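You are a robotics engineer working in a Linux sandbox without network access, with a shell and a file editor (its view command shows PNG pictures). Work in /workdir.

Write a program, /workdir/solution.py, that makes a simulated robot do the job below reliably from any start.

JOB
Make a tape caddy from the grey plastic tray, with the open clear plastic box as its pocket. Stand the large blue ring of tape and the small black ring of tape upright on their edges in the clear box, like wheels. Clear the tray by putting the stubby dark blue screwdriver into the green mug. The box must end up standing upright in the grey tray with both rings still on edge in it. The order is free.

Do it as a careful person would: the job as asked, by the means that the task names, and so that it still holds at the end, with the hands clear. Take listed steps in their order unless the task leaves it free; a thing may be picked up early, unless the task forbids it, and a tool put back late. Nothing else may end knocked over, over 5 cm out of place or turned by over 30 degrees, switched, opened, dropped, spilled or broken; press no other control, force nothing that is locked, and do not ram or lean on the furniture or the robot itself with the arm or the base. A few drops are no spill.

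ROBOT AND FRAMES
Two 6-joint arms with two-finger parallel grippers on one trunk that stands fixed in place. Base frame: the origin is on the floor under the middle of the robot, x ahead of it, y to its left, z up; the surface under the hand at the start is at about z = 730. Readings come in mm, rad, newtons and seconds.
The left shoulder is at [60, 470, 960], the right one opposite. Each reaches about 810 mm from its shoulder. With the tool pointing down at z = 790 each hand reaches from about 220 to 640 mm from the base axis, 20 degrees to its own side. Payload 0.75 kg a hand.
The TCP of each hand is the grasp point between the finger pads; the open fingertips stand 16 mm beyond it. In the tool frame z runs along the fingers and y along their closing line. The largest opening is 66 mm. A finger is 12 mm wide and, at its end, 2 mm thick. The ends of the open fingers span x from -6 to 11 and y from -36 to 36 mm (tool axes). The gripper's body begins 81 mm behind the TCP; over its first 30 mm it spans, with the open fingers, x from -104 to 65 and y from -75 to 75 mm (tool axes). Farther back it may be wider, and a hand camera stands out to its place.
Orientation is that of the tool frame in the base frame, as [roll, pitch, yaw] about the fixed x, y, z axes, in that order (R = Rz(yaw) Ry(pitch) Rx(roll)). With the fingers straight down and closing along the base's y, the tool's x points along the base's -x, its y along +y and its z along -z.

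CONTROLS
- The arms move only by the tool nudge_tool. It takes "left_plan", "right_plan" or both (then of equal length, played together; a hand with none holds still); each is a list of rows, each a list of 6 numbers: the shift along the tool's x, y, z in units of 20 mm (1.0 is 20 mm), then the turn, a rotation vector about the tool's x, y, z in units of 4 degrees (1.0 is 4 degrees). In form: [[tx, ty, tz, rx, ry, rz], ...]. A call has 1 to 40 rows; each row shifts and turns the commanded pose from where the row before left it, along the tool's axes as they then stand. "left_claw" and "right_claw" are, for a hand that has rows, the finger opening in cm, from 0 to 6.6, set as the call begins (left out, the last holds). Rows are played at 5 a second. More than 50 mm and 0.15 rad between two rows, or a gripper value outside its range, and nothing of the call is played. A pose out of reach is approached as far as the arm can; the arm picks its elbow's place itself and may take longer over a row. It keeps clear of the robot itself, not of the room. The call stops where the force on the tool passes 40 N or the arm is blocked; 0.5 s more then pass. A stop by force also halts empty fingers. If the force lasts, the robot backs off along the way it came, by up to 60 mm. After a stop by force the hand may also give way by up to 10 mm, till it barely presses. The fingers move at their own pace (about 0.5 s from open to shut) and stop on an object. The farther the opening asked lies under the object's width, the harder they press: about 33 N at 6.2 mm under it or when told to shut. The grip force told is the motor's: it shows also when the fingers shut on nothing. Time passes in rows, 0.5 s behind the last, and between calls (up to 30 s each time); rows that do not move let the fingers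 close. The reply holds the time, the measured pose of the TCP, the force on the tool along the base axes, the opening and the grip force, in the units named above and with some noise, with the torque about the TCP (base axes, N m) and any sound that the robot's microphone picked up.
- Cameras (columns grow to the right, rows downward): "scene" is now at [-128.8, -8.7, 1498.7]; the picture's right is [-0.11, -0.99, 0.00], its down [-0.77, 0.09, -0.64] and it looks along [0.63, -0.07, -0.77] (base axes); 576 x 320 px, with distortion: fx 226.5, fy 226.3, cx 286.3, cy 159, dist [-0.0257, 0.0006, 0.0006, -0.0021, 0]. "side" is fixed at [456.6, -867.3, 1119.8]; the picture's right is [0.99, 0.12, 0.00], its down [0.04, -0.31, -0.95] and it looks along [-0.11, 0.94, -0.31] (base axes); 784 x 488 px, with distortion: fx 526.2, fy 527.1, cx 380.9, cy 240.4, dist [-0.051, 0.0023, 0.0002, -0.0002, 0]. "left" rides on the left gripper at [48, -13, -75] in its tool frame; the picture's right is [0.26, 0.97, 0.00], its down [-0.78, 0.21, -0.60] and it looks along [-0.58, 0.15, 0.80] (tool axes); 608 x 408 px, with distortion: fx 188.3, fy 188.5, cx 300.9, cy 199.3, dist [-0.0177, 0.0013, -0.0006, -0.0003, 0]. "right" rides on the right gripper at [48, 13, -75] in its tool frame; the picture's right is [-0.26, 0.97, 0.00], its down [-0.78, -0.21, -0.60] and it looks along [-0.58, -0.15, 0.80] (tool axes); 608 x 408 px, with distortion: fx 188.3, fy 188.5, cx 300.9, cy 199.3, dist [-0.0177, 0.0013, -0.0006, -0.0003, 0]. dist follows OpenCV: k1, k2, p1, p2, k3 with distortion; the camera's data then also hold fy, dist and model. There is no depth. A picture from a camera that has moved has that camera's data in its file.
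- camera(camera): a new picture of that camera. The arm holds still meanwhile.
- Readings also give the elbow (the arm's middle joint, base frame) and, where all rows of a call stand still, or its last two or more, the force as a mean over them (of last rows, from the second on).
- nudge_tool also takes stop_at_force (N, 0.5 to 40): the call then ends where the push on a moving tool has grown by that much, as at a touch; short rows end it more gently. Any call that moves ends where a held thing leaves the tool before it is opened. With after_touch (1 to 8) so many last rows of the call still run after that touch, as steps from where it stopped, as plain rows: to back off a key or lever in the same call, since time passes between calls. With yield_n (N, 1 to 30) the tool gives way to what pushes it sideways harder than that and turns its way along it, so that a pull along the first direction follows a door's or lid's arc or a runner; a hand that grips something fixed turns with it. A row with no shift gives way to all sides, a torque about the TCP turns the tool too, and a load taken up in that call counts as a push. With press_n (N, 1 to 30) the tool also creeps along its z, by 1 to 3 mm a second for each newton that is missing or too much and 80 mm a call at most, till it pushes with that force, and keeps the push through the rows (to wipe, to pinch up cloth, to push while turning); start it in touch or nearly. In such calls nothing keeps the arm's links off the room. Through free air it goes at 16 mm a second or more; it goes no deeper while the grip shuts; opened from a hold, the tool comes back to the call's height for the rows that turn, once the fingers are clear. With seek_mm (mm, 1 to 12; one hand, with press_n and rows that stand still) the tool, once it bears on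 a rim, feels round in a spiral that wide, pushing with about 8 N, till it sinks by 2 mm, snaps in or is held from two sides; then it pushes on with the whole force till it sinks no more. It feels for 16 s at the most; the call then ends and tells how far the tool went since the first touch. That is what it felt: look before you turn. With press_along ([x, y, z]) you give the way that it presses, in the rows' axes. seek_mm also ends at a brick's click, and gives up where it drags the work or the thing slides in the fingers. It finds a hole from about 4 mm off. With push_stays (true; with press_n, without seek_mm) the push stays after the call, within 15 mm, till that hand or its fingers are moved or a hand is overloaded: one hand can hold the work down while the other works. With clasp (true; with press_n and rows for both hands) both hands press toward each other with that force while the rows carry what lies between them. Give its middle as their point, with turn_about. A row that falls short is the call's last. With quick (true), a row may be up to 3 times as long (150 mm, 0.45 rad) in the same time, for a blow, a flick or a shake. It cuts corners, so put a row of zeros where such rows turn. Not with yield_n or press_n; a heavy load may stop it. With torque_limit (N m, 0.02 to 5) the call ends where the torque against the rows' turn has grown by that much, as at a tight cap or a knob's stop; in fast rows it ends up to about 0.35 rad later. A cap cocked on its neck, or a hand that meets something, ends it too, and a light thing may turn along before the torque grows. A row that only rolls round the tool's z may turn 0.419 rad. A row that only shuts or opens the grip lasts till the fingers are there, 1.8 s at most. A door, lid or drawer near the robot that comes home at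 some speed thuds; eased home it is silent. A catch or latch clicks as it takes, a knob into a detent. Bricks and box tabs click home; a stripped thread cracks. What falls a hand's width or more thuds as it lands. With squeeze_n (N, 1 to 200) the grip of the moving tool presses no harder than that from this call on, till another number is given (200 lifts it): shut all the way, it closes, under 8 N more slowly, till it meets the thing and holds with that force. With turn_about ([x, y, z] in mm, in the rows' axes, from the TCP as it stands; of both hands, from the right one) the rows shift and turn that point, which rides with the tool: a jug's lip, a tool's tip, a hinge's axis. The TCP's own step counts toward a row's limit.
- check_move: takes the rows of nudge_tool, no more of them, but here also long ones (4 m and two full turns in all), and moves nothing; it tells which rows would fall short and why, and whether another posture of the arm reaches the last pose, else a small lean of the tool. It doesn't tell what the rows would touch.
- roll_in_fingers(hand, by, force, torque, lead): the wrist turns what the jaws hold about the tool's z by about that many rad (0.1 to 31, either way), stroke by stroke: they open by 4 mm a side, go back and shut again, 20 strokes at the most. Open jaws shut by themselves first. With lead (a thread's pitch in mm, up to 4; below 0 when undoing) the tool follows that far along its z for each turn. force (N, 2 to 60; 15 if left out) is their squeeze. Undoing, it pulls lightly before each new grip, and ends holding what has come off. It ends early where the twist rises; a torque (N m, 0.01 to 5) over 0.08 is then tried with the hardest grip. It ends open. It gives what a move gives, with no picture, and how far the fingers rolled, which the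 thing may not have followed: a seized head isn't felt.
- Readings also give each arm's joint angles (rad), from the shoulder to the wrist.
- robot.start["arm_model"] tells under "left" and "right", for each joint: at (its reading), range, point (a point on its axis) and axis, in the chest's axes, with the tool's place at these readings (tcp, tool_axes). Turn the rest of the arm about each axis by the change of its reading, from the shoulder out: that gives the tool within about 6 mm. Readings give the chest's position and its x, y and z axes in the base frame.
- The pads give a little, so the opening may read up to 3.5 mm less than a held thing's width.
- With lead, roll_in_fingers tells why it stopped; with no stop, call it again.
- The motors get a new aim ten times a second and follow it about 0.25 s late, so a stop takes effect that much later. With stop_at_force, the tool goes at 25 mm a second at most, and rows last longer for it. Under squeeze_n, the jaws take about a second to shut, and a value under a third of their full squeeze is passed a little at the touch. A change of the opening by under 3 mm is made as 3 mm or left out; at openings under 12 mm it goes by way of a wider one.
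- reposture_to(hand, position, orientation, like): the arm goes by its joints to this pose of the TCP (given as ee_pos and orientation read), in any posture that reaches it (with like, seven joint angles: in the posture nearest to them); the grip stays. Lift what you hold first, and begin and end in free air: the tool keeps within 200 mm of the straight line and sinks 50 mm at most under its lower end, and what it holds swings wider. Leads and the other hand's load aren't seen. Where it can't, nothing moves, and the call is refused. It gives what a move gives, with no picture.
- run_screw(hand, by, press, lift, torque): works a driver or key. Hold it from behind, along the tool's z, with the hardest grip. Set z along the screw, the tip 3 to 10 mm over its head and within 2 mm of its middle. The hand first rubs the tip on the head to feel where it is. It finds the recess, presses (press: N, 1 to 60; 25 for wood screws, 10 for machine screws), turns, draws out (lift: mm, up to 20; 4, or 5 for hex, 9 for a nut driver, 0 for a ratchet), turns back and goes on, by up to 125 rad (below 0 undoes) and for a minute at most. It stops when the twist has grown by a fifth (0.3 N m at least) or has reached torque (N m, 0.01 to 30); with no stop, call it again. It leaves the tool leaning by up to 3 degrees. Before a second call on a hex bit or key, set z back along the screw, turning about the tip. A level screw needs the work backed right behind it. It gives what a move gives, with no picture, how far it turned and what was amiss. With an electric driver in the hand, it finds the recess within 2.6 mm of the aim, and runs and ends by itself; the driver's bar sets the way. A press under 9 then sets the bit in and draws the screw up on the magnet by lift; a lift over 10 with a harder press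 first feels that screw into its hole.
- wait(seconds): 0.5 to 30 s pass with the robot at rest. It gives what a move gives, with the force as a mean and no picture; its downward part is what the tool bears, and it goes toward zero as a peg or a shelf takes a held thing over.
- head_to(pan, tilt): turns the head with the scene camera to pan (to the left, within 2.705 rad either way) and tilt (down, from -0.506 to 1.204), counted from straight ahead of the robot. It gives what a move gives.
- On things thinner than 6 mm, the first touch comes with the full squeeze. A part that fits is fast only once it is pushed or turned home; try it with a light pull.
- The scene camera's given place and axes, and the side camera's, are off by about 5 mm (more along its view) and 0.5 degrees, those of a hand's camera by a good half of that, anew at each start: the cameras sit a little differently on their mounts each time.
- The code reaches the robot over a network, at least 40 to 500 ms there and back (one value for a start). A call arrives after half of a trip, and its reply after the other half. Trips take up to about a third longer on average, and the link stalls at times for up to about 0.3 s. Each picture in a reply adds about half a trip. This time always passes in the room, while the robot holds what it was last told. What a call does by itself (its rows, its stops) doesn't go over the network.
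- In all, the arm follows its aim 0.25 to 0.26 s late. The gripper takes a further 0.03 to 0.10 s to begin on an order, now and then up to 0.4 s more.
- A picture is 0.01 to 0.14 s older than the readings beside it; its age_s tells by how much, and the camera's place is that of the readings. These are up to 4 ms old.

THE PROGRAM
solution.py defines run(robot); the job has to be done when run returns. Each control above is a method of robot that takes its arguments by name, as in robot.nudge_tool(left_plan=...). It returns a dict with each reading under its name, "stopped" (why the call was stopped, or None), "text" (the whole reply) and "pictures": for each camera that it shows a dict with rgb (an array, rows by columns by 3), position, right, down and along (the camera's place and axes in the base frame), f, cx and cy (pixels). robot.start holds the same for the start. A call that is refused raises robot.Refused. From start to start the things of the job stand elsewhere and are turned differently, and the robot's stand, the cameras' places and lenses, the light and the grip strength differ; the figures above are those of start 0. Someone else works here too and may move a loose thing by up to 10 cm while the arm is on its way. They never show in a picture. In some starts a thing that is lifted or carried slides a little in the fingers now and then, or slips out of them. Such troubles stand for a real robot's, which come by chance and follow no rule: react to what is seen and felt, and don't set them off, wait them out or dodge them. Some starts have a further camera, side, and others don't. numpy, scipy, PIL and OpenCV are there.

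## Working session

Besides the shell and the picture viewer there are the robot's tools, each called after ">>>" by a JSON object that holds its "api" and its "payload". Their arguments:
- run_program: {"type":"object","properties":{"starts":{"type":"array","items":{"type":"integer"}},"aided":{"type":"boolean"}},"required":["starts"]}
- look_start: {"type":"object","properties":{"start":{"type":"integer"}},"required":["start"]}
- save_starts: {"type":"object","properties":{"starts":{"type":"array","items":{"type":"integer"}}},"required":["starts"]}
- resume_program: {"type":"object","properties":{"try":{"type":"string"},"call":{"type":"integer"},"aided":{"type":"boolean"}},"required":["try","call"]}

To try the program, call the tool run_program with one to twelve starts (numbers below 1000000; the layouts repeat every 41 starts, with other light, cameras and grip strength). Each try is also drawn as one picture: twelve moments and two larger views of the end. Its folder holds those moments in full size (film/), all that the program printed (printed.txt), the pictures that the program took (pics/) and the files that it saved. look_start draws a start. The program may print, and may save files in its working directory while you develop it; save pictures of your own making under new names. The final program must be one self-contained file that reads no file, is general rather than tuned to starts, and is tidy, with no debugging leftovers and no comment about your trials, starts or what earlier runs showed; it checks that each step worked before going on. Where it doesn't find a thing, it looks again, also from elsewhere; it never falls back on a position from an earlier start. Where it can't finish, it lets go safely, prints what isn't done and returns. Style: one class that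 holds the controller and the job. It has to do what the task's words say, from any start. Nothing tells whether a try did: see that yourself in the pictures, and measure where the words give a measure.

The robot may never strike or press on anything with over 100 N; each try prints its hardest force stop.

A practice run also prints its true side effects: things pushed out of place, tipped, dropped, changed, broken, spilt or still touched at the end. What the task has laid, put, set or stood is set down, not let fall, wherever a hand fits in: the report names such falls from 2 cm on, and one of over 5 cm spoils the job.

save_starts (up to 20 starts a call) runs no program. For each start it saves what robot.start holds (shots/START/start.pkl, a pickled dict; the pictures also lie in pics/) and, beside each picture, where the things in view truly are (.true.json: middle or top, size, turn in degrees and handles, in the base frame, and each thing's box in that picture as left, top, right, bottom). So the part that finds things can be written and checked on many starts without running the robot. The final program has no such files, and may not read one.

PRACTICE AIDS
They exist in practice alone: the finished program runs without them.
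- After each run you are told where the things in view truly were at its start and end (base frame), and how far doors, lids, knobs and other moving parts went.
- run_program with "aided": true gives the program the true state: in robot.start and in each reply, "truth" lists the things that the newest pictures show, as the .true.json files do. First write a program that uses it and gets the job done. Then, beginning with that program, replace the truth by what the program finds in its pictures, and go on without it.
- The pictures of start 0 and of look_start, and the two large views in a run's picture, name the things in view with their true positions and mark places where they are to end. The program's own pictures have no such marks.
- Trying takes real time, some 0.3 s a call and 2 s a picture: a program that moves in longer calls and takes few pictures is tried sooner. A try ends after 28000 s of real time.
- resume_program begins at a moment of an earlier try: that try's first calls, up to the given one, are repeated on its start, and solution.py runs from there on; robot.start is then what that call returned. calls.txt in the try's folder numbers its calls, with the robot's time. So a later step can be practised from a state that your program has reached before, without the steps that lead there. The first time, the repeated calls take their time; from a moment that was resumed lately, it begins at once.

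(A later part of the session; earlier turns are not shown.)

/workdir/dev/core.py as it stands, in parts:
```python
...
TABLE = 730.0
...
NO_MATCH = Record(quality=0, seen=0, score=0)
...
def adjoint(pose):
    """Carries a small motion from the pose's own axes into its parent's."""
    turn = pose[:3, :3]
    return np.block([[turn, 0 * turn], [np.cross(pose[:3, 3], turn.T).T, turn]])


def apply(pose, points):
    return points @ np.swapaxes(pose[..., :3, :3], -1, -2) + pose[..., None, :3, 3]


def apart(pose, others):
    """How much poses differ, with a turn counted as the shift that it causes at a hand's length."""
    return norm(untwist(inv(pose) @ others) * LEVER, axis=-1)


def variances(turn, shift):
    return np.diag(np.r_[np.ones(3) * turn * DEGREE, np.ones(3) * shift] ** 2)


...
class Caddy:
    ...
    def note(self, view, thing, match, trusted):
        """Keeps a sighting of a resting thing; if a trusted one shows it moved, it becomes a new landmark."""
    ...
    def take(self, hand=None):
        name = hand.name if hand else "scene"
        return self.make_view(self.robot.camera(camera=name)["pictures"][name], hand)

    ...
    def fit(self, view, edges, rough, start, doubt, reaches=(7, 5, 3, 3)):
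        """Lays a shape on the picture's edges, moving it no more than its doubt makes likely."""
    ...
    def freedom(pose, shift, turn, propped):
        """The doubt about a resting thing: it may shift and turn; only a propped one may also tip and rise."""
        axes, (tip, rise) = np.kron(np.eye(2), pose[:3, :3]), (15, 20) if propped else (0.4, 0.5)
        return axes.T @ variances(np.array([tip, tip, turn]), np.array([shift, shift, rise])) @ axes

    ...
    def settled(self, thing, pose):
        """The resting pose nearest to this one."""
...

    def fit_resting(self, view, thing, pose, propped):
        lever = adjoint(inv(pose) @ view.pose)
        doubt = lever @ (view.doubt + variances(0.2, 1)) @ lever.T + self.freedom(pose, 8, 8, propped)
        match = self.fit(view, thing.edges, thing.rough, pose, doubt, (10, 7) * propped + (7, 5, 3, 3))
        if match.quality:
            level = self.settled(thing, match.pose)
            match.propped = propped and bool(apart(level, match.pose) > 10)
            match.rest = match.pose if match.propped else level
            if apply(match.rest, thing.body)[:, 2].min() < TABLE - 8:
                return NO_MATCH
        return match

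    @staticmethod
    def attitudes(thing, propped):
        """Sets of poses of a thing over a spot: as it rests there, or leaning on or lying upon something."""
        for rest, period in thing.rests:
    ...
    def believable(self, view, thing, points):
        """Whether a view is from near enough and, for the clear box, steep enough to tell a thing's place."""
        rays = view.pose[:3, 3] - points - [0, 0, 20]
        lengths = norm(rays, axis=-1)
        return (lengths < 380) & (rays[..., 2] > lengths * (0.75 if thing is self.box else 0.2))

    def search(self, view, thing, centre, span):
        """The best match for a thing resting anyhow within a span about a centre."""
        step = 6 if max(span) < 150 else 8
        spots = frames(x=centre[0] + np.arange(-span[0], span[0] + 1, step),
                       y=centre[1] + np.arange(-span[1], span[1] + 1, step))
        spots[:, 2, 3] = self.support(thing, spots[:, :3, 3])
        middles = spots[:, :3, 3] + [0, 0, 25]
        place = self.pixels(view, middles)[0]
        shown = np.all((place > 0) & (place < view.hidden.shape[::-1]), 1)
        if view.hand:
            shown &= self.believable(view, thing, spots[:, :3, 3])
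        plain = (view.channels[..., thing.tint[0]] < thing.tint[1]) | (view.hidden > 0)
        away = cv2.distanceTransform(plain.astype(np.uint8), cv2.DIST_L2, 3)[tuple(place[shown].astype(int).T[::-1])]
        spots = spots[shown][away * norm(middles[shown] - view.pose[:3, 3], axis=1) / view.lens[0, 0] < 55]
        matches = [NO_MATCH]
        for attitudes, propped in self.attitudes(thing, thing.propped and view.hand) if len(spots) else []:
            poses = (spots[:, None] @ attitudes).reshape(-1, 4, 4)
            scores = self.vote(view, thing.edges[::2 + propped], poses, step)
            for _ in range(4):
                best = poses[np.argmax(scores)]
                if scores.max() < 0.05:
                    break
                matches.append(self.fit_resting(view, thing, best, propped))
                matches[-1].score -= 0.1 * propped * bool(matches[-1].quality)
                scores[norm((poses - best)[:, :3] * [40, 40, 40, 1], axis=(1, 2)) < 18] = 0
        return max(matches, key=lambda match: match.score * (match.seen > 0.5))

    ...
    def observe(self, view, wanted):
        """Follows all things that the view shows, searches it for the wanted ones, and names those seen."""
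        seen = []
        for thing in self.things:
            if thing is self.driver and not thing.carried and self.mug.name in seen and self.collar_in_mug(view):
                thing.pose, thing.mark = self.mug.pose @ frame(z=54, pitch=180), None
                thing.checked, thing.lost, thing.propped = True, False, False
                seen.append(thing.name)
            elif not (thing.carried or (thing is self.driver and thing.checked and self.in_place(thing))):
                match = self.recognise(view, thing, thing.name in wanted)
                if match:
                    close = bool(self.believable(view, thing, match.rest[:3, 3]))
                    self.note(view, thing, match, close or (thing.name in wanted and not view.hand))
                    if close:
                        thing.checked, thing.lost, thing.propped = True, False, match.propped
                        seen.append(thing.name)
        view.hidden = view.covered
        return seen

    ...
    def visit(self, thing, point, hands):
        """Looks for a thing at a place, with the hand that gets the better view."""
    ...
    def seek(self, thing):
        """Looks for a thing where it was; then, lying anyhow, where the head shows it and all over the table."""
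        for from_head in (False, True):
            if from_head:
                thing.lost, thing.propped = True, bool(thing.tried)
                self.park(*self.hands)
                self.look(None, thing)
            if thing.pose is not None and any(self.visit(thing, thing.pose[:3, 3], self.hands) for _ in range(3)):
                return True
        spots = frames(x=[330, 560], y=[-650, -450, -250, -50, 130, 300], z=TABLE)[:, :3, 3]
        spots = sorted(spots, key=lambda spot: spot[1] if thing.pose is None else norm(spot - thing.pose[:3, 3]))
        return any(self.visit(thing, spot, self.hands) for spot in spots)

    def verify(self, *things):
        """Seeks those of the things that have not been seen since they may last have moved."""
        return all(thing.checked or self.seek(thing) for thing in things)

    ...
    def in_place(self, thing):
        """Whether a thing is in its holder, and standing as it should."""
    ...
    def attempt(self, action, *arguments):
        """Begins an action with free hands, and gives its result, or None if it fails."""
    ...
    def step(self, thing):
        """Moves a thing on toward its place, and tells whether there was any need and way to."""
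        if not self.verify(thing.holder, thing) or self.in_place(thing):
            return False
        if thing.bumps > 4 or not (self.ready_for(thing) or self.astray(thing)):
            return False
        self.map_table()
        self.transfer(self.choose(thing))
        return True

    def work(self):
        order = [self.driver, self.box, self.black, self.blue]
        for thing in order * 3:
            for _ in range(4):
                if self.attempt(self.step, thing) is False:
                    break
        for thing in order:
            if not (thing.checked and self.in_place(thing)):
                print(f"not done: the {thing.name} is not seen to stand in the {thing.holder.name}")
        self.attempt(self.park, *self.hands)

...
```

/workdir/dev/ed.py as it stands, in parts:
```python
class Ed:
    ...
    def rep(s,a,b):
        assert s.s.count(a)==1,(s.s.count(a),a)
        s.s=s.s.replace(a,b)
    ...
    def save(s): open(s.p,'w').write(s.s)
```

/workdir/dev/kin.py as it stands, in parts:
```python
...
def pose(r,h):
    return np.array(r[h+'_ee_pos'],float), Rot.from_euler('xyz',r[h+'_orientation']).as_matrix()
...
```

View /workdir/runs/039_start71/film.png

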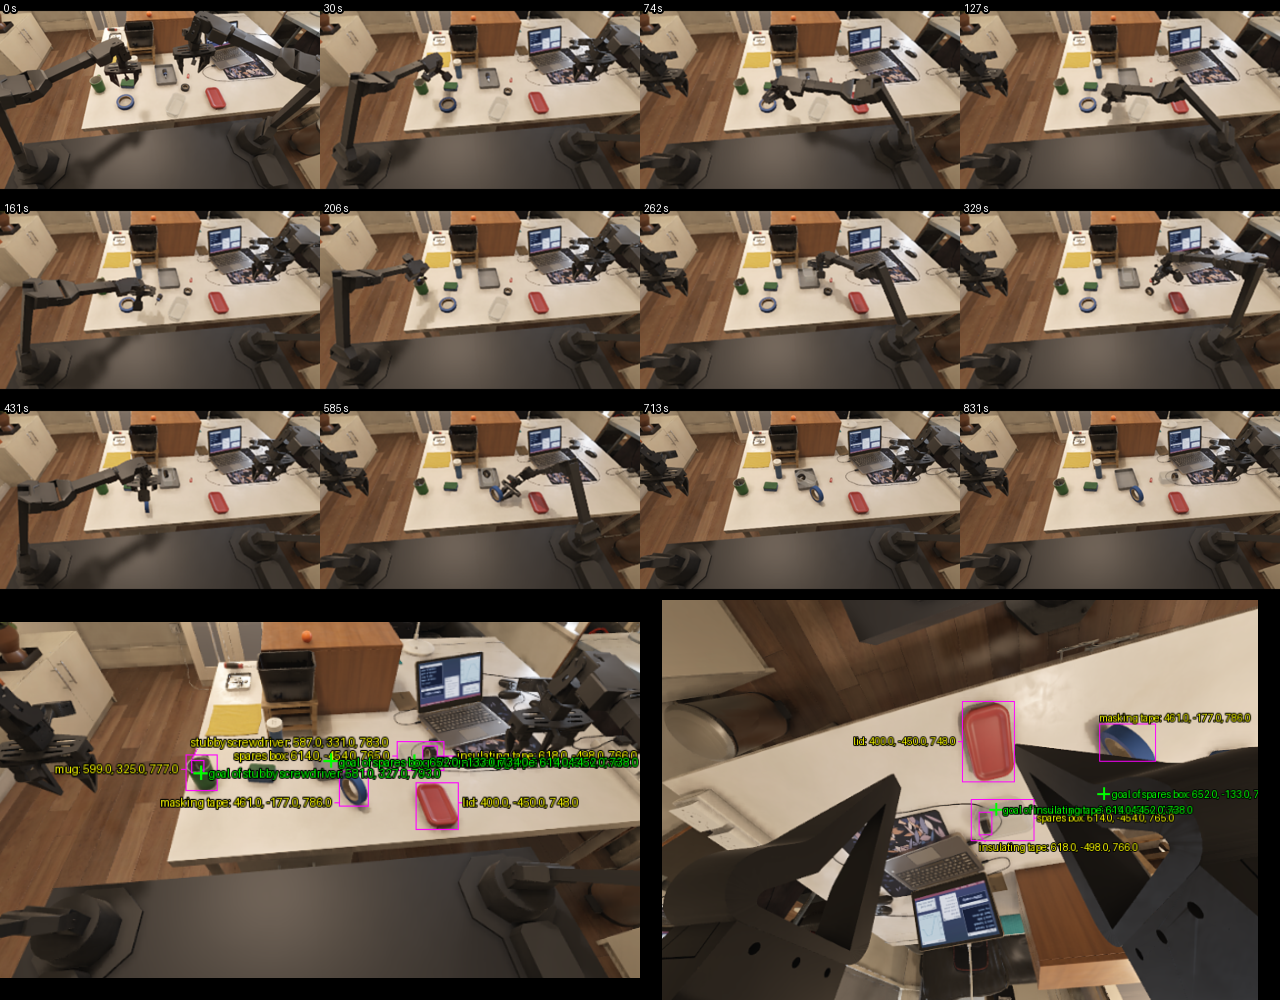

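```bash
cd /workdir/runs; grep -v '  fingers' 039_start77/log.txt | sed -n '/DROPPED/,$p' | cut -c1-200 | head -110
```

```text
132 DROPPED black ring
132 PLACE FAILED test drop of the black ring
132 FAILED test drop of the black ring
132 STEP black ring
134   travel r [ 571.9 -215.3  864.1] az60 tilt30 xz0.5 err [ 0.5 -0.5  1.5] q [ 20  46  70  30  42 121] rows 69 w 66.0
135 look r ['box']  tra 0.89/0.7 blu~ 0.98/0.5 (bla 0.10/1.0) [bla?45 0.96/1.0] bla* 0.96/1.0 [box?45 0.61/0.8] box 0.62/0.8
135      est [ 609.1 -149.3  734.2] z-axis -142.8 0.1 x-yaw -7.6 | true [606.0, -144.0, 764.0] -8.0 0 [734.0, 795.0]
135 PLAN black ring right table hold 1 cost 19.57 [ 597.5 -145.1  761. ] az84 tilt26 xz-0.4 cpu 45
137   travel r [ 593.2 -186.5  846.4] az84 tilt26 xz-0.4 err [ 0.1 -1.5 -0.1] q [ 20  62  44  27  64 -74] rows 47 w 66.0
138 look r ['bla']  tra 0.86/0.6 [bla?45 0.80/1.0] bla* 0.79/0.9 mug~ 0.89/1.0 box 0.69/0.6
138      est [ 573.5 -141.8  747.5] z-axis -79.4 0.0 x-yaw 4.7 | true [571.0, -138.0, 747.0] -90.0 0 [738.0, 757.0]
139   glide r [ 595.8 -162.6  797. ] az84 tilt26 xz-0.4 err [ 1.1 -0.9 -0.4] [0.2 0.2 0.1] n1 F [-26.9 -12.    3.6] w 66.0
140 look r ['bla']  tra 0.71/0.4 [bla?45 0.72/0.8] bla* 0.73/0.8 mug~ 0.95/1.0 box~ 0.47/0.6
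140      est [ 573.1 -142.2  747.6] z-axis -108.4 0.0 x-yaw 9.6 | true [571.0, -138.0, 747.0] -90.0 0 [738.0, 757.0]
141   glide r [ 596.  -156.9  784.4] az84 tilt26 xz-0.4 err [-0.   0.5 -0.3] [-0.2  0.2 -0.2] n1 F [-27.4 -12.1   5.5] w 28.1
142   glide r [ 597.2 -145.6  761. ] az84 tilt26 xz-0.4 err [3.1 2.7 8.9] [ 0.8 -0.7  0.3] n1 F [-13.4  -7.6   9. ] w 28.1
143   glide r [ 597.3 -165.1  814.6] az82 tilt27 xz-0.4 err [-0.4  0.6  2. ] [-0.1 -0.  -0.2] n1 F [29.4 12.7 -7.3] w 28.1
143 FAILED something is in the way of the black ring
144   glide r [ 596.9 -164.5  876.6] az83 tilt27 xz-0.4 err [-0.6  0.5 -0.4] [-0.2 -0.2  0. ] n1 F [-3.3 -0.7 -9.1] w 28.1
144 STEP black ring
146   travel r [ 584.2 -191.8  917.9] az60 tilt15 xz0.3 err [-0.5 -0.8  0.6] q [ 25  55  40  10  72 143] rows 47 w 66.0
147 look r ['box']  tra 0.92/0.8 blu~ 0.93/0.6 bla 1.00/1.0 [box?45 0.59/0.9] box 0.59/0.9
147      est [ 608.9 -149.1  734.4] z-axis -125.7 0.1 x-yaw -7.9 | true [605.0, -144.0, 764.0] -8.0 0 [734.0, 795.0]
147 PLAN black ring right table hold 1 cost 21.72 [ 597.8 -144.8  761. ] az84 tilt26 xz-0.4 cpu 50
149   travel r [ 593.4 -186.2  846.4] az84 tilt26 xz-0.4 err [ 0.7  1.  -0.3] q [ 21  62  44  27  63 -74] rows 47 w 66.0
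150 look r ['bla']  tra 0.87/0.6 bla* 0.83/1.0 mug~ 0.84/1.0 box 0.69/0.6
150      est [ 573.9 -141.3  747.5] z-axis 153.5 0.0 x-yaw 2.3 | true [571.0, -138.0, 747.0] -90.0 0 [738.0, 757.0]
151   glide r [ 596.2 -162.1  797. ] az84 tilt26 xz-0.4 err [-0.2 -0.2  0.3] [ 0.1 -0.2 -0.1] n1 F [-26.7 -11.6   3.1] w 66.0
152 look r ['bla']  tra 0.72/0.4 [bla?45 0.75/0.8] bla* 0.76/0.8 mug~ 0.90/1.0 box~ 0.46/0.6
152      est [ 573.8 -141.7  747.6] z-axis -117.4 0.0 x-yaw -3.0 | true [571.0, -138.0, 747.0] -90.0 0 [738.0, 757.0]
153   glide r [ 596.7 -156.4  784.4] az84 tilt26 xz-0.4 err [-1.2 -0.4  0.2] [-0.4 -0.   0.4] n1 F [-27.8 -11.5   4.9] w 28.1
154   glide r [ 597.9 -145.1  761. ] az84 tilt26 xz-0.4 err [2.2 2.5 7.8] [ 0.5 -0.3  0.2] n1 F [-28.4 -13.5   9.5] w 28.3
155   glide r [ 597.3 -164.6  813.6] az83 tilt26 xz-0.4 err [1.7 1.4 1.7] [ 0.5 -0.1 -0.3] n1 F [29.8 12.5 -6.4] w 28.1
155 FAILED something is in the way of the black ring
156   glide r [ 599.  -163.2  875.3] az82 tilt26 xz-0.4 err [ 2.5 -2.1  2.2] [ 0.4 -0.2  0.1] n1 F [-3.6 -1.  -9.1] w 28.1
156 STEP blue ring
157   travel r [ 502.8 -149.5  840.5] az-0 tilt45 xz0.7 err [ 1.3  1.6 -0.1] q [ 47  45  86 -66  34 -81] rows 29 w 66.0
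158 look r ['box']  tra 0.92/0.7 bla 0.94/1.0 [box?45 0.59/0.8] box 0.60/0.8
158      est [ 608.7 -148.9  734.4] z-axis -118.7 0.1 x-yaw -7.9 | true [604.0, -146.0, 764.0] -7.0 0 [734.0, 795.0]
159   glide r [ 503.9 -147.5  900.3] az-0 tilt45 xz0.7 err [ 1.1  1.  -1.1] [-0.4 -0.1  0.2] n1 F [ 0.3  1.6 -9.5] w 66.0
159 STEP black ring
159 PLAN black ring right table hold 1 cost 23.40 [ 598.7 -144.6  761. ] az84 tilt26 xz-0.4 cpu 55
160   travel r [ 594.4 -186.   846.4] az84 tilt26 xz-0.4 err [ 0.9 -2.1  0.3] q [ 21  62  43  26  64 -73] rows 26 w 66.0
161 look r ['bla']  tra 0.84/0.6 bla* 0.85/1.0 mug~ 0.83/1.0 box 0.66/0.6
161      est [ 575.3 -143.1  747.5] z-axis 118.9 0.0 x-yaw -7.3 | true [573.0, -139.0, 747.0] -86.0 0 [738.0, 757.0]
162   glide r [ 597.6 -163.9  797. ] az84 tilt26 xz-0.4 err [ 0.8 -0.9 -0.9] [-0.1  0.3 -0. ] n1 F [-24.4  -9.3   4.8] w 66.0
163 look r ['bla']  tra 0.85/0.4 [bla?45 0.73/0.8] bla* 0.72/0.8 mug~ 0.96/1.0 (box 0.43/0.6)
163      est [ 575.2 -143.4  747.5] z-axis -116.4 0.0 x-yaw -7.7 | true [573.0, -139.0, 747.0] -86.0 0 [738.0, 757.0]
164   glide r [ 598.1 -158.1  784.4] az84 tilt26 xz-0.4 err [ 0.1  0.1 -0.7] [-0.1 -0.   0.2] n1 F [-27.7 -12.1   5.1] w 28.1
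165   glide r [ 599.3 -146.7  761. ] az84 tilt26 xz-0.4 err [2.5 0.4 8.2] [ 0.6 -0.2  0.1] n1 F [-24.5 -11.2  10.9] w 28.3
166   glide r [ 599.  -168.2  814.1] az83 tilt26 xz-0.4 err [ 1.  -2.4  0.8] [ 0.2 -0.  -0.1] n1 F [27.1 11.  -7.3] w 28.1
166 FAILED something is in the way of the black ring
167   glide r [ 599.9 -170.7  874.9] az82 tilt26 xz-0.4 err [-1.8 -3.  -5.8] [-0.2  0.9  0.3] n1 F [-2.6 -1.  -8.2] w 28.1
167 STEP black ring
168   travel r [ 513.6 -149.4  899. ] az-0 tilt30 xz0.5 err [ 0.8  1.3 -0. ] q [  42   41   73  -26   45 -123] rows 26 w 66.0
169 look r ['box']  tra 0.99/0.7 bla 1.00/1.0 mug~ 0.90/0.5 [box?45 0.58/0.8] box 0.59/0.8
169      est [ 608.8 -149.5  734.5] z-axis -121.5 0.1 x-yaw -7.9 | true [604.0, -147.0, 764.0] -7.0 0 [734.0, 795.0]
169 PLAN black ring right table hold 1 cost 25.76 [ 600.2 -146.   761. ] az84 tilt26 xz-0.4 cpu 61
170   travel r [ 595.9 -187.4  846.4] az84 tilt26 xz-0.4 err [-2.3  0.2  2.2] q [ 21  62  44  27  64 -74] rows 25 w 66.0
171 look r ['bla']  tra 0.83/0.6 bla* 0.86/1.0 mug~ 0.89/1.0 box 0.68/0.6
171      est [ 575.6 -144.   747.5] z-axis 109.0 0.0 x-yaw -2.5 | true [573.0, -140.0, 747.0] -86.0 0 [738.0, 757.0]
172   glide r [ 597.9 -164.8  797. ] az84 tilt26 xz-0.4 err [-0.6  0.6  0.8] [ 0.  -0.1 -0. ] n1 F [-26.7 -12.2   4.5] w 66.0
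173 look r ['bla']  tra 0.74/0.4 [bla?45 0.71/0.8] bla* 0.71/0.8 mug~ 0.95/1.0 (box 0.42/0.6)
173      est [ 575.5 -144.   747.6] z-axis -119.8 0.0 x-yaw 0.8 | true [573.0, -140.0, 747.0] -86.0 0 [738.0, 757.0]
174   glide r [ 598.4 -158.6  784.4] az84 tilt26 xz-0.4 err [-0.2 -0.3 -0.5] [-0.1 -0.  -0. ] n1 F [-28.3 -11.7   4.6] w 28.1
175   glide r [ 599.6 -147.3  761. ] az84 tilt26 xz-0.4 err [4.  1.7 7.7] [ 0.8 -0.5 -0. ] n1 F [-3.2 -0.5  8. ] w 28.1
176   glide r [ 600.6 -167.7  813.5] az82 tilt27 xz-0.4 err [-0.1  0.6  1.3] [0.  0.  0.1] n1 F [30.  13.6 -7. ] w 28.1
176 FAILED something is in the way of the black ring
177   glide r [ 600.5 -167.1  874.8] az82 tilt27 xz-0.4 err [ 1.5 -1.4 -0. ] [0.3 0.  0.3] n1 F [-4.1 -0.2 -9.4] w 28.1
177 STEP black ring
179   travel r [ 584.1 -192.7  918. ] az60 tilt15 xz0.3 err [-1.1 -0.6 -1.2] q [ 25  55  41  10  72 142] rows 47 w 66.0
180 look r ['box']  tra 0.88/0.8 blu~ 0.97/0.6 bla 1.00/1.0 [box?45 0.61/0.9] box 0.62/0.9
180      est [ 608.6 -150.5  734.5] z-axis -124.4 0.1 x-yaw -7.8 | true [604.0, -147.0, 764.0] -7.0 0 [734.0, 795.0]
180 PLAN black ring right table hold 1 cost 28.25 [ 600.2 -147.7  761. ] az84 tilt26 xz-0.4 cpu 66
182   travel r [ 595.9 -189.1  846.4] az84 tilt26 xz-0.4 err [-0.2 -0.9 -3.4] q [ 20  63  43  27  65 -74] rows 47 w 66.0
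183 look r ['bla']  tra 0.85/0.6 bla* 0.84/0.9 mug~ 0.85/1.0 box 0.67/0.6
183      est [ 576.4 -145.1  747.5] z-axis 92.9 0.0 x-yaw 3.8 | true [573.0, -140.0, 747.0] -84.0 0 [738.0, 757.0]
187   glide r [ 598.7 -165.9  797. ] az84 tilt26 xz-0.4 err [0.6 0.8 2.3] [ 0.  -0.2 -0.2] n4 F [-6.8 -2.6 -5.1] w 66.0
188 look r ['bla']  tra 0.83/0.4 [bla?45 0.71/0.8] bla* 0.73/0.8 mug~ 0.85/1.0 box~ 0.50/0.6
188      est [ 576.4 -145.4  747.6] z-axis -109.5 0.0 x-yaw -0.9 | true [573.0, -140.0, 747.0] -84.0 0 [738.0, 757.0]
189   glide r [ 599.4 -160.1  784.4] az84 tilt26 xz-0.4 err [ 0.5 -1.2  0.3] [ 0.2  0.1 -0.3] n1 F [-23.1 -10.1   4.5] w 28.1
190   glide r [ 600.6 -148.8  761. ] az84 tilt26 xz-0.4 err [0.7 2.6 2.4] [ 0.1 -0.5  0.4] n1 F [-21.3  -9.7   6.3] w 28.1
192   glide r [ 601.6 -146.   798.5] az84 tilt27 xz-0.4 err [-0.6 -0.6 -3.7] [-0.3  0.3  0.2] n1 F [-2.2 -0.5 -9. ] w 14.5
193 look r []  HELD 1.00/0.6 n1 rot[ 0.3 -2.2 -0.5] sh[-3.6 -1.7 -3.2] w14.5 blu~ 0.99/0.5 box 0.68/0.6
193      est [ 578.8 -144.1  783.1] z-axis -95.3 2.5 x-yaw 83.7 | true [576.0, -139.0, 782.0] -87.0 3 [771.0, 793.0]
195   travel r [ 418.6 -167.6  781.1] az-71 tilt24 xz-0.4 err [0.1 2.6 0. ] q [ 49  56  68 -21  69 130] rows 57 w 14.5
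196 look r []  HELD 0.81/0.5 n43 rot[ 0.  -1.4 -0.5] sh[-0.2  0.   0.5] w14.5
196      est [ 441.  -157.2  768.7] z-axis 120.0 0.9 x-yaw -71.3 | true [439.0, -153.0, 768.0] 117.0 1 [758.0, 778.0]
197   glide r [ 418.5 -167.4  758.5] az-71 tilt22 xz-0.4 err [-0.7  1.2 -0.2] [0.1 0.3 0.4] n1 F [4.4 5.3 4.9] w 14.5
198   glide r [ 418.5 -167.4  750.5] az-71 tilt22 xz-0.4 err [-0.1 -0.7  2.1] [0.2 0.1 0.3] n1 F [-3.8 -2.8  8.1] w 14.5
201   glide r [ 418.4 -168.1  807.6] az-72 tilt22 xz-0.4 err [-0.1  2.   0.1] [-0.3  0.5 -0.2] n1 F [ 4.6  5.2 -8.6] w 26.5
202   glide r [ 414.9 -157.3  855.4] az-72 tilt22 xz-0.4 err [-1.  -1.8 -0.8] [0.2 0.2 0. ] n1 F [ 0.9  0.1 -8.1] w 66.0
203 look r ['bla']  bla* 0.99/1.0
203      est [ 441.  -160.5  739.5] z-axis -93.3 0.0 x-yaw -75.3 | true [438.0, -156.0, 739.0] 115.0 0 [730.0, 749.0]
204   glide r [ 413.9 -159.   914.6] az-72 tilt22 xz-0.4 err [-0.3 -0.2 -2.5] [ 0.1 -0.3 -0.3] n1 F [-1.5 -3.2 -9.3] w 66.0
204 STEP black ring
204 PLAN black ring right table hold 2 cost 1.43 [ 441.8 -167.5  748. ] az96 tilt34 xz0.6 cpu 78
205   travel r [ 447.3 -220.3  826.7] az96 tilt34 xz0.6 err [ 1.4 -0.9 -0.3] q [19 41 91 47 49 71] rows 14 w 66.0
206 look r ['bla']  bla* 1.00/1.0 box~ 0.88/0.4
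206      est [ 440.8 -160.3  739.5] z-axis -171.3 0.0 x-yaw -69.1 | true [438.0, -156.0, 739.0] 115.0 0 [730.0, 749.0]
207   glide r [ 446.8 -217.3  780.1] az96 tilt34 xz0.6 err [0.3 0.4 0.6] [ 0.2  0.3 -0.1] n1 F [4.3 0.4 6.1] w 66.0
208 look r ['bla']  bla* 0.99/1.0
208      est [ 440.6 -160.5  739.6] z-axis -173.8 0.0 x-yaw -67.6 | true [438.0, -156.0, 739.0] 115.0 0 [730.0, 749.0]
209   glide r [ 445.7 -209.7  768.5] az96 tilt34 xz0.6 err [ 1.2 -0.6  0.7] [-0.4 -0.1 -0.2] n1 F [-12.6  -6.2   7.7] w 66.0
210   glide r [ 441.3 -167.4  748. ] az96 tilt34 xz0.6 err [ 1.5  0.  -0.5] [-0.3 -0.1 -0.2] n1 F [-13.6  -7.6   6.7] w 66.0
212   glide r [ 443.3 -166.7  782.4] az95 tilt34 xz0.6 err [-2.2 -1.1 -1.4] [ 0.6 -0.4 -0.2] n1 F [ 15.7   7.  -10.7] w 59.1
213 look r []  HELD 1.00/0.8 n1 rot[-0.4  0.1 -0.2] sh[ 0.5 -0.2 -1. ] w59.1
213      est [ 440.6 -161.7  774.1] z-axis 138.2 0.7 x-yaw -83.7 | true [438.0, -157.0, 773.0] 115.0 1 [763.0, 783.0]
214   travel r [ 434.2 -156.3  797.3] az-30 tilt56 xz-0.8 err [-2.7  0.6 -2.5] q [ 60  57  80 -63  65 131] rows 39 w 59.1
215 look r []  HELD 1.00/0.8 n1 rot[-0.4 -0.5 -0.3] sh[-0.  0.  0.] w59.1 tra~ 0.67/0.4
```

```bash
cd /workdir/runs; grep -v '  glide\|  fingers' 039_start73/log.txt | sed -n '/DROPPED/,$p' | grep -v '  est' | cut -c1-200 | head -90
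```

```text
143 DROPPED black ring
143 PLACE FAILED test drop of the black ring
143 FAILED test drop of the black ring
143 STEP black ring
145   travel r [ 572.9 -107.8  863.9] az60 tilt30 xz0.5 err [-0.1  0.1  3.2] q [ 31  56  53  19  46 145] rows 71 w 65.9
146 look r ['box']  tra 0.94/0.6 blu~ 1.00/0.5 (bla 0.38/1.0) [bla?45 0.46/0.7] [bla?130 0.38/1.0] (box 0.31/0.9) [box?45 0.30/0.9] [box?130 0.30/0.9] [box?310 0.30/0.9]
147   travel r [ 563.  -125.1  898.6] az60 tilt30 xz0.5 err [ 1.  -0.6 -0.1] q [ 30  50  57  18  47 145] rows 3 w 65.9
148 look r ['box']  tra 0.91/0.7 blu~ 1.00/0.6 (bla 0.40/1.0) [bla?45 0.49/0.8] [bla?130 0.54/0.6] (box 0.42/0.9) [box?45 0.40/0.9] [box?130 0.40/1.0] [box?310 0.43/0.9]
149   travel r [ 594.1 -136.2  898.6] az80 tilt30 xz0.5 err [ 1.  -0.6  0.2] q [ 25  62  35  25  67 123] rows 5 w 65.9
150 look r ['box']  tra 1.00/0.7 blu~ 1.00/1.0 (bla 0.32/1.0) [bla?45 0.35/1.0] [bla?130 0.99/1.0] bla* 0.99/1.0 [box?45 0.50/1.0] box 0.51/1.0
150 PLAN black ring right table hold 2 cost 4.38 [ 603.9 -196.1  748. ] az60 tilt34 xz0.6 cpu 55
151   travel r [ 577.4 -242.1  826.7] az60 tilt34 xz0.6 err [-0.1 -0.  -0.8] q [ 16  49  76  39  36 112] rows 7 w 65.9
152 look r ['bla']  tra 0.83/0.5 bla* 0.94/1.0
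154 look r ['bla']  tra 0.90/0.4 [bla?45 0.79/1.0] bla* 0.79/1.0
159 look r []  HELD 0.91/0.8 n1 rot[-0.7  0.1 -0.5] sh[-0.1  0.2 -2. ] w60.8 tra 0.68/0.5
161   travel r [ 474.8 -235.   796.3] az-46 tilt56 xz-0.8 err [-1.3 -0.2 -0.2] q [ 50  57  80 -63  69 138] rows 43 w 60.8
162 look r []  HELD 1.00/0.8 n1 rot[ 0.3 -0.1  0.2] sh[-0.1 -0.   0.1] w60.8
169 look r ['bla']  bla* 0.97/0.7
170 STEP black ring
170 PLAN black ring right final hold 0 cost 7.07 [ 476.9 -243.7  789.7] az45 tilt12 xz0.2 cpu 60
171   travel r [ 462.8 -257.6  882.6] az45 tilt12 xz0.2 err [-1.3 -0.7 -0.2] q [ 27  30  89   3  49 164] rows 26 w 65.9
172 look r ['bla']  blu~ 0.97/0.4 bla* 0.98/1.0
174 look r ['bla']  bla* 0.97/1.0
180 look r []  HELD 0.94/0.5 n1 rot[ 1.3 -1.3  0.7] sh[-0.8  0.1  0.2] w18.2
182   travel r [587.4 -28.1 871.3] az4 tilt47 xz-0.7 err [ 0.4 -0.7 -0.2] q [ 49  68  35 -44  49  71] rows 45 w 18.1
183 look r ['box']  HELD 1.00/0.5 n1 rot[-0.5  4.6  0.9] sh[ 2.8 -0.8  8. ] w18.1 tra 0.94/0.5 [box?45 0.48/0.6] box 0.49/0.5
194 look r ['bla']  tra 0.92/0.5 bla* 1.00/0.6 box~ 0.68/0.7
194 STEP blue ring
196   travel r [538.3 -67.5 863.9] az20 tilt30 xz0.5 err [ 1.2  0.3 -0.3] q [  44   55   55  -18   43 -142] rows 45 w 65.9
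197 look r ['box']  tra 0.99/0.5 bla 1.00/1.0 [box?45 0.50/0.7] box 0.51/0.7
197 PLAN blue ring right final hold 1 cost 4.54 [328.1  67.9 749.7] az96 tilt32 xz0.5 cpu 64
199   travel r [333.3  17.8 830.3] az96 tilt32 xz0.5 err [ 0.2 -0.1  0.7] q [ 54  48  76  34  37 117] rows 67 w 65.9
200 look r ['blu']  blu* 0.99/0.9
203 look r ['blu']  blu* 1.00/0.8
208 look r []  HELD 1.00/0.5 n1 rot[ 1.   0.3 -1.4] sh[-0.6  2.1 -3. ] w19.4
208 PLACE FAILED there is no way to set the blue ring down
210 look r []  HELD 1.00/0.5 n1 rot[0.1 0.2 0.1] sh[-0.  -0.   0.1] w19.4
210 PLACE FAILED there is no way to set the blue ring down
212 look r []  HELD 1.00/0.5 n1 rot[-0.   0.4  0. ] sh[-0.  -0.   0.1] w19.4
214   travel r [304.4  11.8 818.1] az121 tilt59 xz-0.9 err [ 2.9 -2.  -2.6] q [  45   57   77   73   58 -118] rows 74 w 18.1
215 look r []  HELD 1.00/0.5 n1 rot[-2.1  9.5  1.6] sh[ 1.9 -1.1  1.8] w18.1
216   travel r [304.    9.7 819.7] az119 tilt68 xz-0.9 err [0.7 1.6 0.7] q [  44   59   80   85   63 -131] rows 4 w 18.1
217 look r []  HELD 0.98/0.5 n1 rot[0.1 0.1 0.6] sh[-0.5  0.   0.1] w18.1
224 look r ['blu']  blu~ 1.00/0.9 mug~ 1.00/0.4
225 STEP blue ring
226   travel r [359.1   6.5 930.7] az120 tilt15 xz-0.3 err [-1.7  0.3 -0.1] q [ 54  52  42  13  79 -64] rows 13 w 65.9
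227 look r ['blu']  blu* 1.00/1.0
227 PLAN blue ring right final hold 0 cost 0.36 [326.6  30.8 836.6] az32 tilt12 xz-0.2 cpu 78
228   travel r [309.8  20.3 929.5] az32 tilt12 xz-0.2 err [-0.9  0.6  0.5] q [66 46 53 -8 70 39] rows 20 w 65.9
229 look r ['blu']  tra~ 0.95/0.5 blu* 0.90/1.0
231 look r ['blu']  tra~ 0.91/0.4 blu* 0.98/1.0
239 look r []  HELD 0.98/0.6 n1 rot[-0.1  1.4 -0.3] sh[-1.   0.5  0.6] w24.5
241   travel r [570.4 -51.5 904.9] az-1 tilt47 xz0.7 err [-0.3  0.8 -4.9] q [  49   61   42  -46   52 -104] rows 48 w 24.5
242 look r ['box']  HELD 0.95/0.6 n1 rot[-0.4 -0.9 -0. ] sh[-0.3  0.2  2.3] w24.5 [box?45 0.00/0.0]
243   travel r [ 556.2 -167.   923.3] az20 tilt30 xz0.5 err [-2.  -0.9 -5.8] q [  34   41   69  -11   41 -156] rows 11 w 24.5
244 look r ['box']  HELD 1.00/0.6 n1 rot[ 0.2 -2.4 -0.1] sh[-2.4  0.2  2. ] w24.5 tra 0.83/0.5 bla 1.00/1.0 [box?45 0.60/0.7] box 0.62/0.7
245   travel r [568.2 -50.5 909.5] az-2 tilt50 xz0.8 err [-0.2 -0.1  1.1] q [ 50  59  46 -52  51 -98] rows 12 w 24.5
246 look r ['box']  HELD 0.85/0.7 n1 rot[0.  0.2 0. ] sh[-0.1 -0.  -0.2] w24.5 [box?45 0.00/0.0]
247   travel r [554.4 -83.5 909.4] az-2 tilt50 xz0.8 err [-0.6  2.2 -1. ] q [ 49  52  60 -56  45 -92] rows 4 w 24.5
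248 DROPPED blue ring
248 PLACE FAILED test drop of the blue ring
248 FAILED test drop of the blue ring
248 STEP blue ring
249   travel r [518.5 -73.6 898.6] az20 tilt30 xz0.5 err [0.9 2.4 2.8] q [  45   48   59  -18   45 -141] rows 7 w 65.9
250 look r ['box']  tra 0.96/0.7 (blu -0.00/1.0) [blu?45 0.00/0.0] [blu?130 0.00/0.0] bla 0.98/1.0 [box?45 0.49/0.6] box 0.47/0.6
252   travel r [ 576.4 -176.8  954.3] az80 tilt30 xz0.5 err [ 0.6 -1.5 -1.6] q [ 22  51  44  25  70 120] rows 70 w 65.9
253 look r ['blu']  tra 0.90/0.9 (blu 0.04/1.0) [blu?45 0.00/0.0] [blu?130 0.58/1.0] [blu?310 0.58/1.0] bla 0.95/0.4 box 0.72/0.6
254   travel r [ 555.4 -148.1  919.7] az60 tilt30 xz0.5 err [ 1.1 -1.3  2.5] q [ 28  45  61  19  50 142] rows 5 w 65.9
255 look r ['blu']  tra 0.87/0.9 (blu 0.00/1.0) [blu?45 0.00/0.0] [blu?130 0.67/0.8] [blu?310 0.68/0.8] bla 0.97/0.5 box 0.53/0.6
256   travel r [ 539.9 -175.   895.9] az60 tilt45 xz0.7 err [ 0.2 -1.4  0.9] q [ 23  39  84  54  30 106] rows 5 w 65.9
257 look r ['blu']  tra 0.84/1.0 (blu 0.02/1.0) [blu?45 0.00/0.0] [blu?130 0.53/0.7] [blu?310 0.53/0.7] mug~ 0.91/0.4 box 0.53/0.6
258   travel r [ 280. -500. 1080.] az0 tilt0 xz-0.0 err [ 1.8  0.1 -3.2] q [ -7 -14 100  -1  94  -3] rows 31 w 65.9
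259 look s ['blu']  tra~ 0.71/0.9 (blu 0.15/1.0) [blu?45 0.00/0.0] [blu?130 0.68/1.0] [blu?310 0.68/1.0] bla~ 1.00/1.0 mug~ 0.63/1.0 box~ 0.82/0.4
261   travel l [493.3 -46.9 895.9] az-20 tilt45 xz0.7 err [ 1.6  1.  -0.3] q [-57  61  43  37  43 123] rows 46 w 65.9
262 look l ['blu']  tra 0.85/0.7 (blu 0.04/1.0) [blu?45 1.00/0.9] blu*^ 1.00/0.9 bla 0.99/0.9 box 0.56/0.8
262 PLAN blue ring right final hold 1 cost 3.46 [ 534.7 -162.3  773.2] az86 tilt51 xz-0.8 cpu 88
264   travel l [ 280.  440. 1080.] az0 tilt0 xz-0.0 err [-1.  -0.1 -1.3] q [ -8 -15 100  -1  93  -7] rows 46 w 65.9
265   travel r [ 529.3 -236.1  832.7] az86 tilt51 xz-0.8 err [-1.3 -0.1  0.2] q [  10   51   81   64   55 -111] rows 25 w 65.9
266 look r ['blu']  tra 0.81/0.4 blu*^ 1.00/0.9 bla~ 0.72/0.5 mug~ 1.00/0.6 (box 0.33/0.5)
268 look r ['blu']  blu~^ 0.98/0.8 (bla 0.50/0.3) mug~ 1.00/0.6 (box 0.41/0.4)
273 look r []  HELD 0.94/0.6 n1 rot[ 2.8 -0.9 -1. ] sh[ 1.   1.9 -1.3] w16.3
275   travel r [642.3 -63.8 900.9] az66 tilt67 xz0.7 err [-0.6 -1.2 -7.6] q [25 67 45 79 37 48] rows 46 w 16.3
276 look r ['box']  HELD 0.93/0.6 n1 rot[ 0.1 -0.2  0. ] sh[-0.1  0.1  0.2] w16.3 [box?45 0.00/0.0]
278   travel r [ 486.8 -103.3  923.5] az-20 tilt30 xz0.5 err [-1.7 -1.  -0.4] q [ 51  48  55 -31  69 -97] rows 74 w 16.3
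279 look r ['box']  HELD 0.87/0.6 n1 rot[ 0.2  0.1 -0.1] sh[ 0.1 -0.2  0.4] w16.3 [box?45 0.00/0.0]
280   travel r [ 555.2 -166.2  923.5] az20 tilt30 xz0.5 err [-0.2 -0.1 -1.1] q [  34   41   68  -11   42 -155] rows 13 w 16.3
281 look r ['box']  HELD 0.93/0.6 n1 rot[-0.1  0.   0. ] sh[-0.2  0.1 -0.2] w16.3 tra 0.92/0.4 [box?45 0.00/0.0]
283   travel r [ 525.  -148.8  923.5] az100 tilt30 xz0.5 err [ 2.2 -1.   1.4] q [ 25  51  50  29  72 101] rows 80 w 16.3
284 look r ['box']  HELD 1.00/0.6 n1 rot[ 0.2 -0.3  0.1] sh[-0.3  0.  -0.5] w16.3 tra 0.84/0.7 bla 1.00/1.0 (box 0.43/1.0) [box?45 0.39/1.0] [box?130 0.38/1.0] [box?310 0.38/1.0]
285   travel r [ 280. -500. 1080.] az0 tilt0 xz-0.0 err [ 2.2 -0.7 -1.8] q [ -7 -14 100  -1  94  -3] rows 32 w 16.3
```

```bash
cd /workdir/runs; python3 - <<'E'
import glob,re
for f in sorted(glob.glob('03[0-69]_start*/log.txt')+glob.glob('02[7-9]_start*/log.txt')):
    L=open(f).read().split('\n'); cur=None
    for l in L:
        m=re.search(r'PLAN (.*?) (left|right) (\w+) hold (\d)',l)
        if m or 'STEP' in l or 'cpu' in l:
            if cur and (cur['big'] or 'slip' in cur['end'] or 'no longer' in cur['end']): print(f[:12],cur['n'],cur['what'],cur['sl'],cur['end'])
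            cur=dict(what=' '.join(m.groups()),sl=[],end='',big=False,n=l[:3]) if m else None
        if not cur: continue
        m=re.search(r'HELD (\S+) n\d+ rot\[(.*?)\] sh\[(.*?)\]',l)
        if m:
            r=[float(x) for x in m.group(2).split()]; s=[float(x) for x in m.group(3).split()]
            cur['sl'].append('r%.0f,x%.0f,z%.0f'%(r[1],s[0],s[2])); cur['big']|=s[2]>5
        if 'FAILED' in l and 'PLACE' in l: cur['end']+=' | '+l[17:]
E
```

```text
028_start22/  50 screwdriver left final 1 ['r16,x-8,z12', 'r-4,x0,z-6', 'r-2,x1,z-2', 'r-1,x0,z-0'] 
028_start84/  72 screwdriver left final 1 ['r4,x1,z3', 'r-2,x-3,z8', 'r-4,x1,z-1', 'r-1,x-0,z-0'] 
028_start86/  58 screwdriver left final 1 ['r-13,x8,z5', 'r0,x-0,z-0', 'r0,x-0,z-0', 'r0,x-0,z-0'] 
028_start89/  48 screwdriver left final 1 ['r6,x-2,z5', 'r0,x-1,z1', 'r-4,x1,z1', 'r-1,x-0,z0'] 
028_start92/  48 screwdriver left final 1 ['r14,x-3,z11', 'r-4,x-1,z-3', 'r-1,x1,z-1', 'r-0,x0,z-1'] 
029_start62/ 324 black ring right final 0 ['r0,x0,z0', 'r-9,x4,z5'] 
032_start62/ 195 box right table 0 ['r-1,x5,z5', 'r1,x-2,z-4'] 
033_start100  79 box right final 0 ['r-0,x-1,z0', 'r-1,x1,z6'] 
033_start101 141 blue ring right final 1 ['r1,x1,z-2', 'r-10,x3,z9', 'r1,x-0,z-1', 'r-0,x0,z0'] 
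033_start105  49 screwdriver left final 1 ['r5,x-0,z3', 'r8,x-4,z7', 'r-2,x1,z-3', 'r4,x-2,z5'] 
033_start98/  75 box right final 0 ['r-3,x5,z7', 'r-1,x3,z4'] 
033_start98/ 117 black ring right final 0 ['r0,x2,z2', 'r-0,x0,z5'] 
034_start106  79 box right final 0 ['r0,x2,z-1', 'r-11,x-4,z12', 'r16,x-0,z-2', 'r-13,x-2,z0', 'r8,x3,z-7', 'r0,x1,z0'] 
034_start109 101 black ring right table 2 []  | the black ring slipped out of the fingers
034_start110 119 black ring right final 0 ['r-1,x0,z-1', 'r-0,x0,z8'] 
034_start111  48 screwdriver left final 1 []  | the screwdriver slipped out of the fingers
034_start111  60 screwdriver left final 1 ['r-6,x-2,z8', 'r0,x-0,z0', 'r-0,x-0,z0', 'r-0,x-0,z0'] 
034_start111 131 black ring right final 0 ['r-2,x1,z-0', 'r2,x-1,z5'] 
034_start111 153 blue ring right final 1 ['r0,x1,z-3', 'r-14,x4,z7', 'r-7,x-2,z4', 'r-4,x0,z2', 'r0,x0,z-0', 'r-0,x0,z-0', 'r-0,x-0,z-0', 'r-3,x-1,z1']  | there is no way to set the blue ring down | there is no way to set the blue ring down | there is no way to set the blue ring down
034_start111 184 blue ring right final 1 ['r1,x1,z-2', 'r-10,x0,z2', 'r0,x0,z-0', 'r-0,x-0,z-0', 'r0,x0,z-0', 'r-2,x2,z5', 'r0,x0,z-0'] 
034_start125  47 screwdriver left final 1 ['r3,x-1,z3', 'r8,x-5,z8', 'r-0,x0,z-0', 'r0,x-1,z-0'] 
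034_start125 129 black ring right final 0 ['r0,x-0,z0', 'r1,x-1,z6'] 
034_start126 124 black ring right final 0 ['r-1,x-1,z7', 'r1,x0,z7'] 
035_start128  97 box right final 0 ['r-2,x3,z2', 'r-0,x-0,z6', 'r1,x-1,z0'] 
035_start129  83 box right final 0 ['r0,x-1,z-0', 'r-2,x3,z8'] 
035_start130 131 black ring right final 0 ['r-6,x-3,z15', 'r0,x-0,z1'] 
035_start131  47 screwdriver left final 1 ['r6,x-1,z6', 'r1,x-2,z1', 'r1,x0,z0', 'r-0,x-0,z0'] 
035_start132 135 black ring right final 0 ['r0,x0,z1', 'r-0,x-1,z13'] 
035_start133  77 box right final 0 ['r-3,x5,z2', 'r1,x2,z6'] 
035_start136  50 screwdriver left final 1 []  | the screwdriver slipped out of the fingers
035_start136 114 black ring right table 2 ['r-0,x2,z-1', 'r-2,x4,z6'] 
035_start136 133 black ring right final 0 ['r-2,x-1,z8', 'r-1,x0,z0'] 
035_start137  73 screwdriver left final 1 ['r7,x-1,z5', 'r1,x-1,z1', 'r1,x0,z0', 'r1,x-1,z1'] 
036_start144  47 screwdriver left final 1 ['r6,x-1,z5', 'r2,x-1,z2', 'r-1,x1,z-0', 'r-0,x-1,z0'] 
036_start147  28 screwdriver right table 0 []  | the screwdriver slipped out of the fingers
036_start148  48 screwdriver left final 1 ['r5,x0,z6', 'r0,x-1,z2', 'r1,x0,z1', 'r-6,x-0,z1'] 
036_start148 121 black ring right final 0 ['r2,x-0,z-0', 'r-1,x-2,z10'] 
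039_start71/ 163 blue ring right final 0 ['r16,x3,z21']  | the blue ring slipped out of the fingers
039_start71/ 261 box right table 0 ['r-1,x-1,z5', 'r-1,x4,z6'] 
039_start73/ 170 black ring right final 0 ['r-1,x-1,z0', 'r5,x3,z8'] 
039_start74/  85 box right final 0 ['r-2,x2,z3', 'r-12,x6,z6', 'r3,x3,z-3'] 
039_start75/  51 screwdriver left final 1 ['r6,x-2,z4', 'r2,x-2,z2', 'r8,x-4,z6', 'r-3,x1,z-3'] 
039_start78/  49 screwdriver left final 1 ['r3,x-2,z5', 'r3,x-0,z1', 'r1,x-0,z0', 'r-0,x-0,z1'] 
039_start78/  78 box right final 0 ['r0,x-1,z-1', 'r-1,x2,z6'] 
```

```bash
cd /workdir/dev; cat ed.py; cp core.py bak/core_039.py; python3 - <<'E'
from ed import Ed
e=Ed('core.py')
e.rep('''    def fit_resting(self, view, thing, pose, propped):
        lever = adjoint(inv(pose) @ view.pose)
        doubt = lever @ (view.doubt + variances(0.2, 1)) @ lever.T + self.freedom(pose, 8, 8, propped)
        match = self.fit(view, thing.edges, thing.rough, pose, doubt, (10, 7) * propped + (7, 5, 3, 3))
        if match.quality:
            level = self.settled(thing, match.pose)
            match.propped = propped and bool(apart(level, match.pose) > 10)
            match.rest = match.pose if match.propped else level
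            if apply(match.rest, thing.body)[:, 2].min() < TABLE - 8:
                return NO_MATCH
        return match
''','''    def fit_resting(self, view, thing, pose, propped):
        """Fits a thing as resting level or, if it may be propped and that fits clearly better, as such."""
        lever = adjoint(inv(pose) @ view.pose)
        doubt = lever @ (view.doubt + variances(0.2, 1)) @ lever.T + self.freedom(pose, 8, 8, propped)
        match = self.fit(view, thing.edges, thing.rough, pose, doubt, (10, 7) * propped + (7, 5, 3, 3))
        if match is NO_MATCH:
            return match
        match.rest, match.propped = self.settled(thing, match.pose), propped
        if propped:
            level = self.fit_resting(view, thing, match.rest, False)
            if level.quality > match.quality - 0.12 or apply(match.pose, thing.body)[:, 2].min() < TABLE - 8:
                return level
            match.rest, match.score = match.pose, match.score - 0.1
        return match
''')
e.rep('''                matches[-1].score -= 0.1 * propped * bool(matches[-1].quality)
''','')
e.rep('''self.attitudes(thing, thing.propped and view.hand)''','''self.attitudes(thing, thing.propped and bool(view.hand))''')
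e.rep('''                    close = bool(self.believable(view, thing, match.rest[:3, 3]))
                    self.note(view, thing, match, close or (thing.name in wanted and not view.hand))
                    if close:
''','''                    close = bool(self.believable(view, thing, match.rest[:3, 3]))
                    expected = thing.pose is not None and bool(norm((match.rest - thing.pose)[:2, 3]) < 130)
                    self.note(view, thing, match, close or (thing.name in wanted and not view.hand))
                    thing.checked &= expected
                    if close and expected:
''')
e.rep('''        """Follows all things that the view shows, searches it for the wanted ones, and names those seen."""
''','''        """Follows all things that the view shows, searches it for the wanted ones, and names those seen.

        A thing that turns up far from where it was counts as seen only once a second view bears that out.
        """
''')
e.rep('''        return any(self.visit(thing, spot, self.hands) for spot in spots)
''','''        for spot in spots:
            before = thing.mark
            if self.visit(thing, spot, self.hands) or (
                    thing.mark is not before and self.visit(thing, thing.pose[:3, 3], self.hands)):
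                return True
        return False
''')
e.rep('''        if not self.verify(thing.holder, thing) or self.in_place(thing):
''','''        if not (self.verify(thing) and (thing.propped or self.verify(thing.holder))) or self.in_place(thing):
''')
e.rep('''    def work(self):
        order = [self.driver, self.box, self.black, self.blue]
        for thing in order * 3:
            for _ in range(4):
                if self.attempt(self.step, thing) is False:
                    break
        for thing in order:
''','''    def advance(self, thing):
        """Takes a few steps with a thing, and tells whether there was any to take."""
        steps = 0
        while steps < 4 and self.attempt(self.step, thing) is not False:
            steps += 1
        return steps > 0

    def work(self):
        order, idle_rounds = [self.driver, self.box, self.black, self.blue], 0
        for _ in range(7):
            if idle_rounds < 2:
                idle_rounds += not any([self.advance(thing) for thing in order])
        for thing in order:
''')
e.save()
E
awk 'length>120{print FILENAME": "FNR}' core.py; OMP_NUM_THREADS=1 python3 pr.py | tail -17
```

```text
class Ed:
    def __init__(s,p='/workdir/dev/core.py'): s.p=p; s.s=open(p).read()
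    def rep(s,a,b):
        assert s.s.count(a)==1,(s.s.count(a),a)
        s.s=s.s.replace(a,b)
    def between(s,a,b,new):
        i=s.s.index(a); j=s.s.index(b,i+1); assert s.s.count(a)==1,a
        s.s=s.s[:i]+new+s.s[j:]
    def save(s): open(s.p,'w').write(s.s)
(False, 1.137758474)
236 False 1.6s [ 584.6 -270.3  756.4] tilt 16.7 az -94 True
238 False 1.8s [ 584.6 -271.3  761.2] tilt 16.4 az -91 True
240 False 1.9s [ 584.6 -272.3  756.2] tilt 18.0 az -91 True
244 False 2.2s [ 583.6 -273.1  763.4] tilt 19.1 az -76 True
246 False 2.1s [ 584.9 -271.   760.3] tilt 17.2 az -91 True
248 False 2.0s [ 585.6 -272.7  758.8] tilt 17.7 az -92 True
250 False 1.8s [ 584.6 -271.7  760.4] tilt 17.1 az -94 True
252 False 3.0s [ 654.2 -140.6  794.1] tilt 89.9 az 89 True
255 False 1.0s [ 586.6 -265.5  756.2] tilt 20.8 az -93 True
right table_goal 0.5315003382271852 [ 540.1 -257.8  766.6] [ -0.3  -0.9 -10. ]
right table_goal 0.5778259353449762 [ 540.2 -257.   766.2] [-0.4 -1.9 -9.8]
right table_goal 0.8306933447339533 [ 539.3 -272.1  763.8] [ 0.7 -1.9 -9.8]
right table_goal 1.083095296220749 [ 539.3 -266.   766.1] [ 0.7  7.9 -6. ]
right table_goal 1.0886924822481838 [ 616.9 -233.9  776.4] [ 3.7 -0.7 -9.3]
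right table_goal 1.1693926649704975 [ 617.2 -234.6  776.9] [ 3.1  0.1 -9.5]
7.7379161839999995
```

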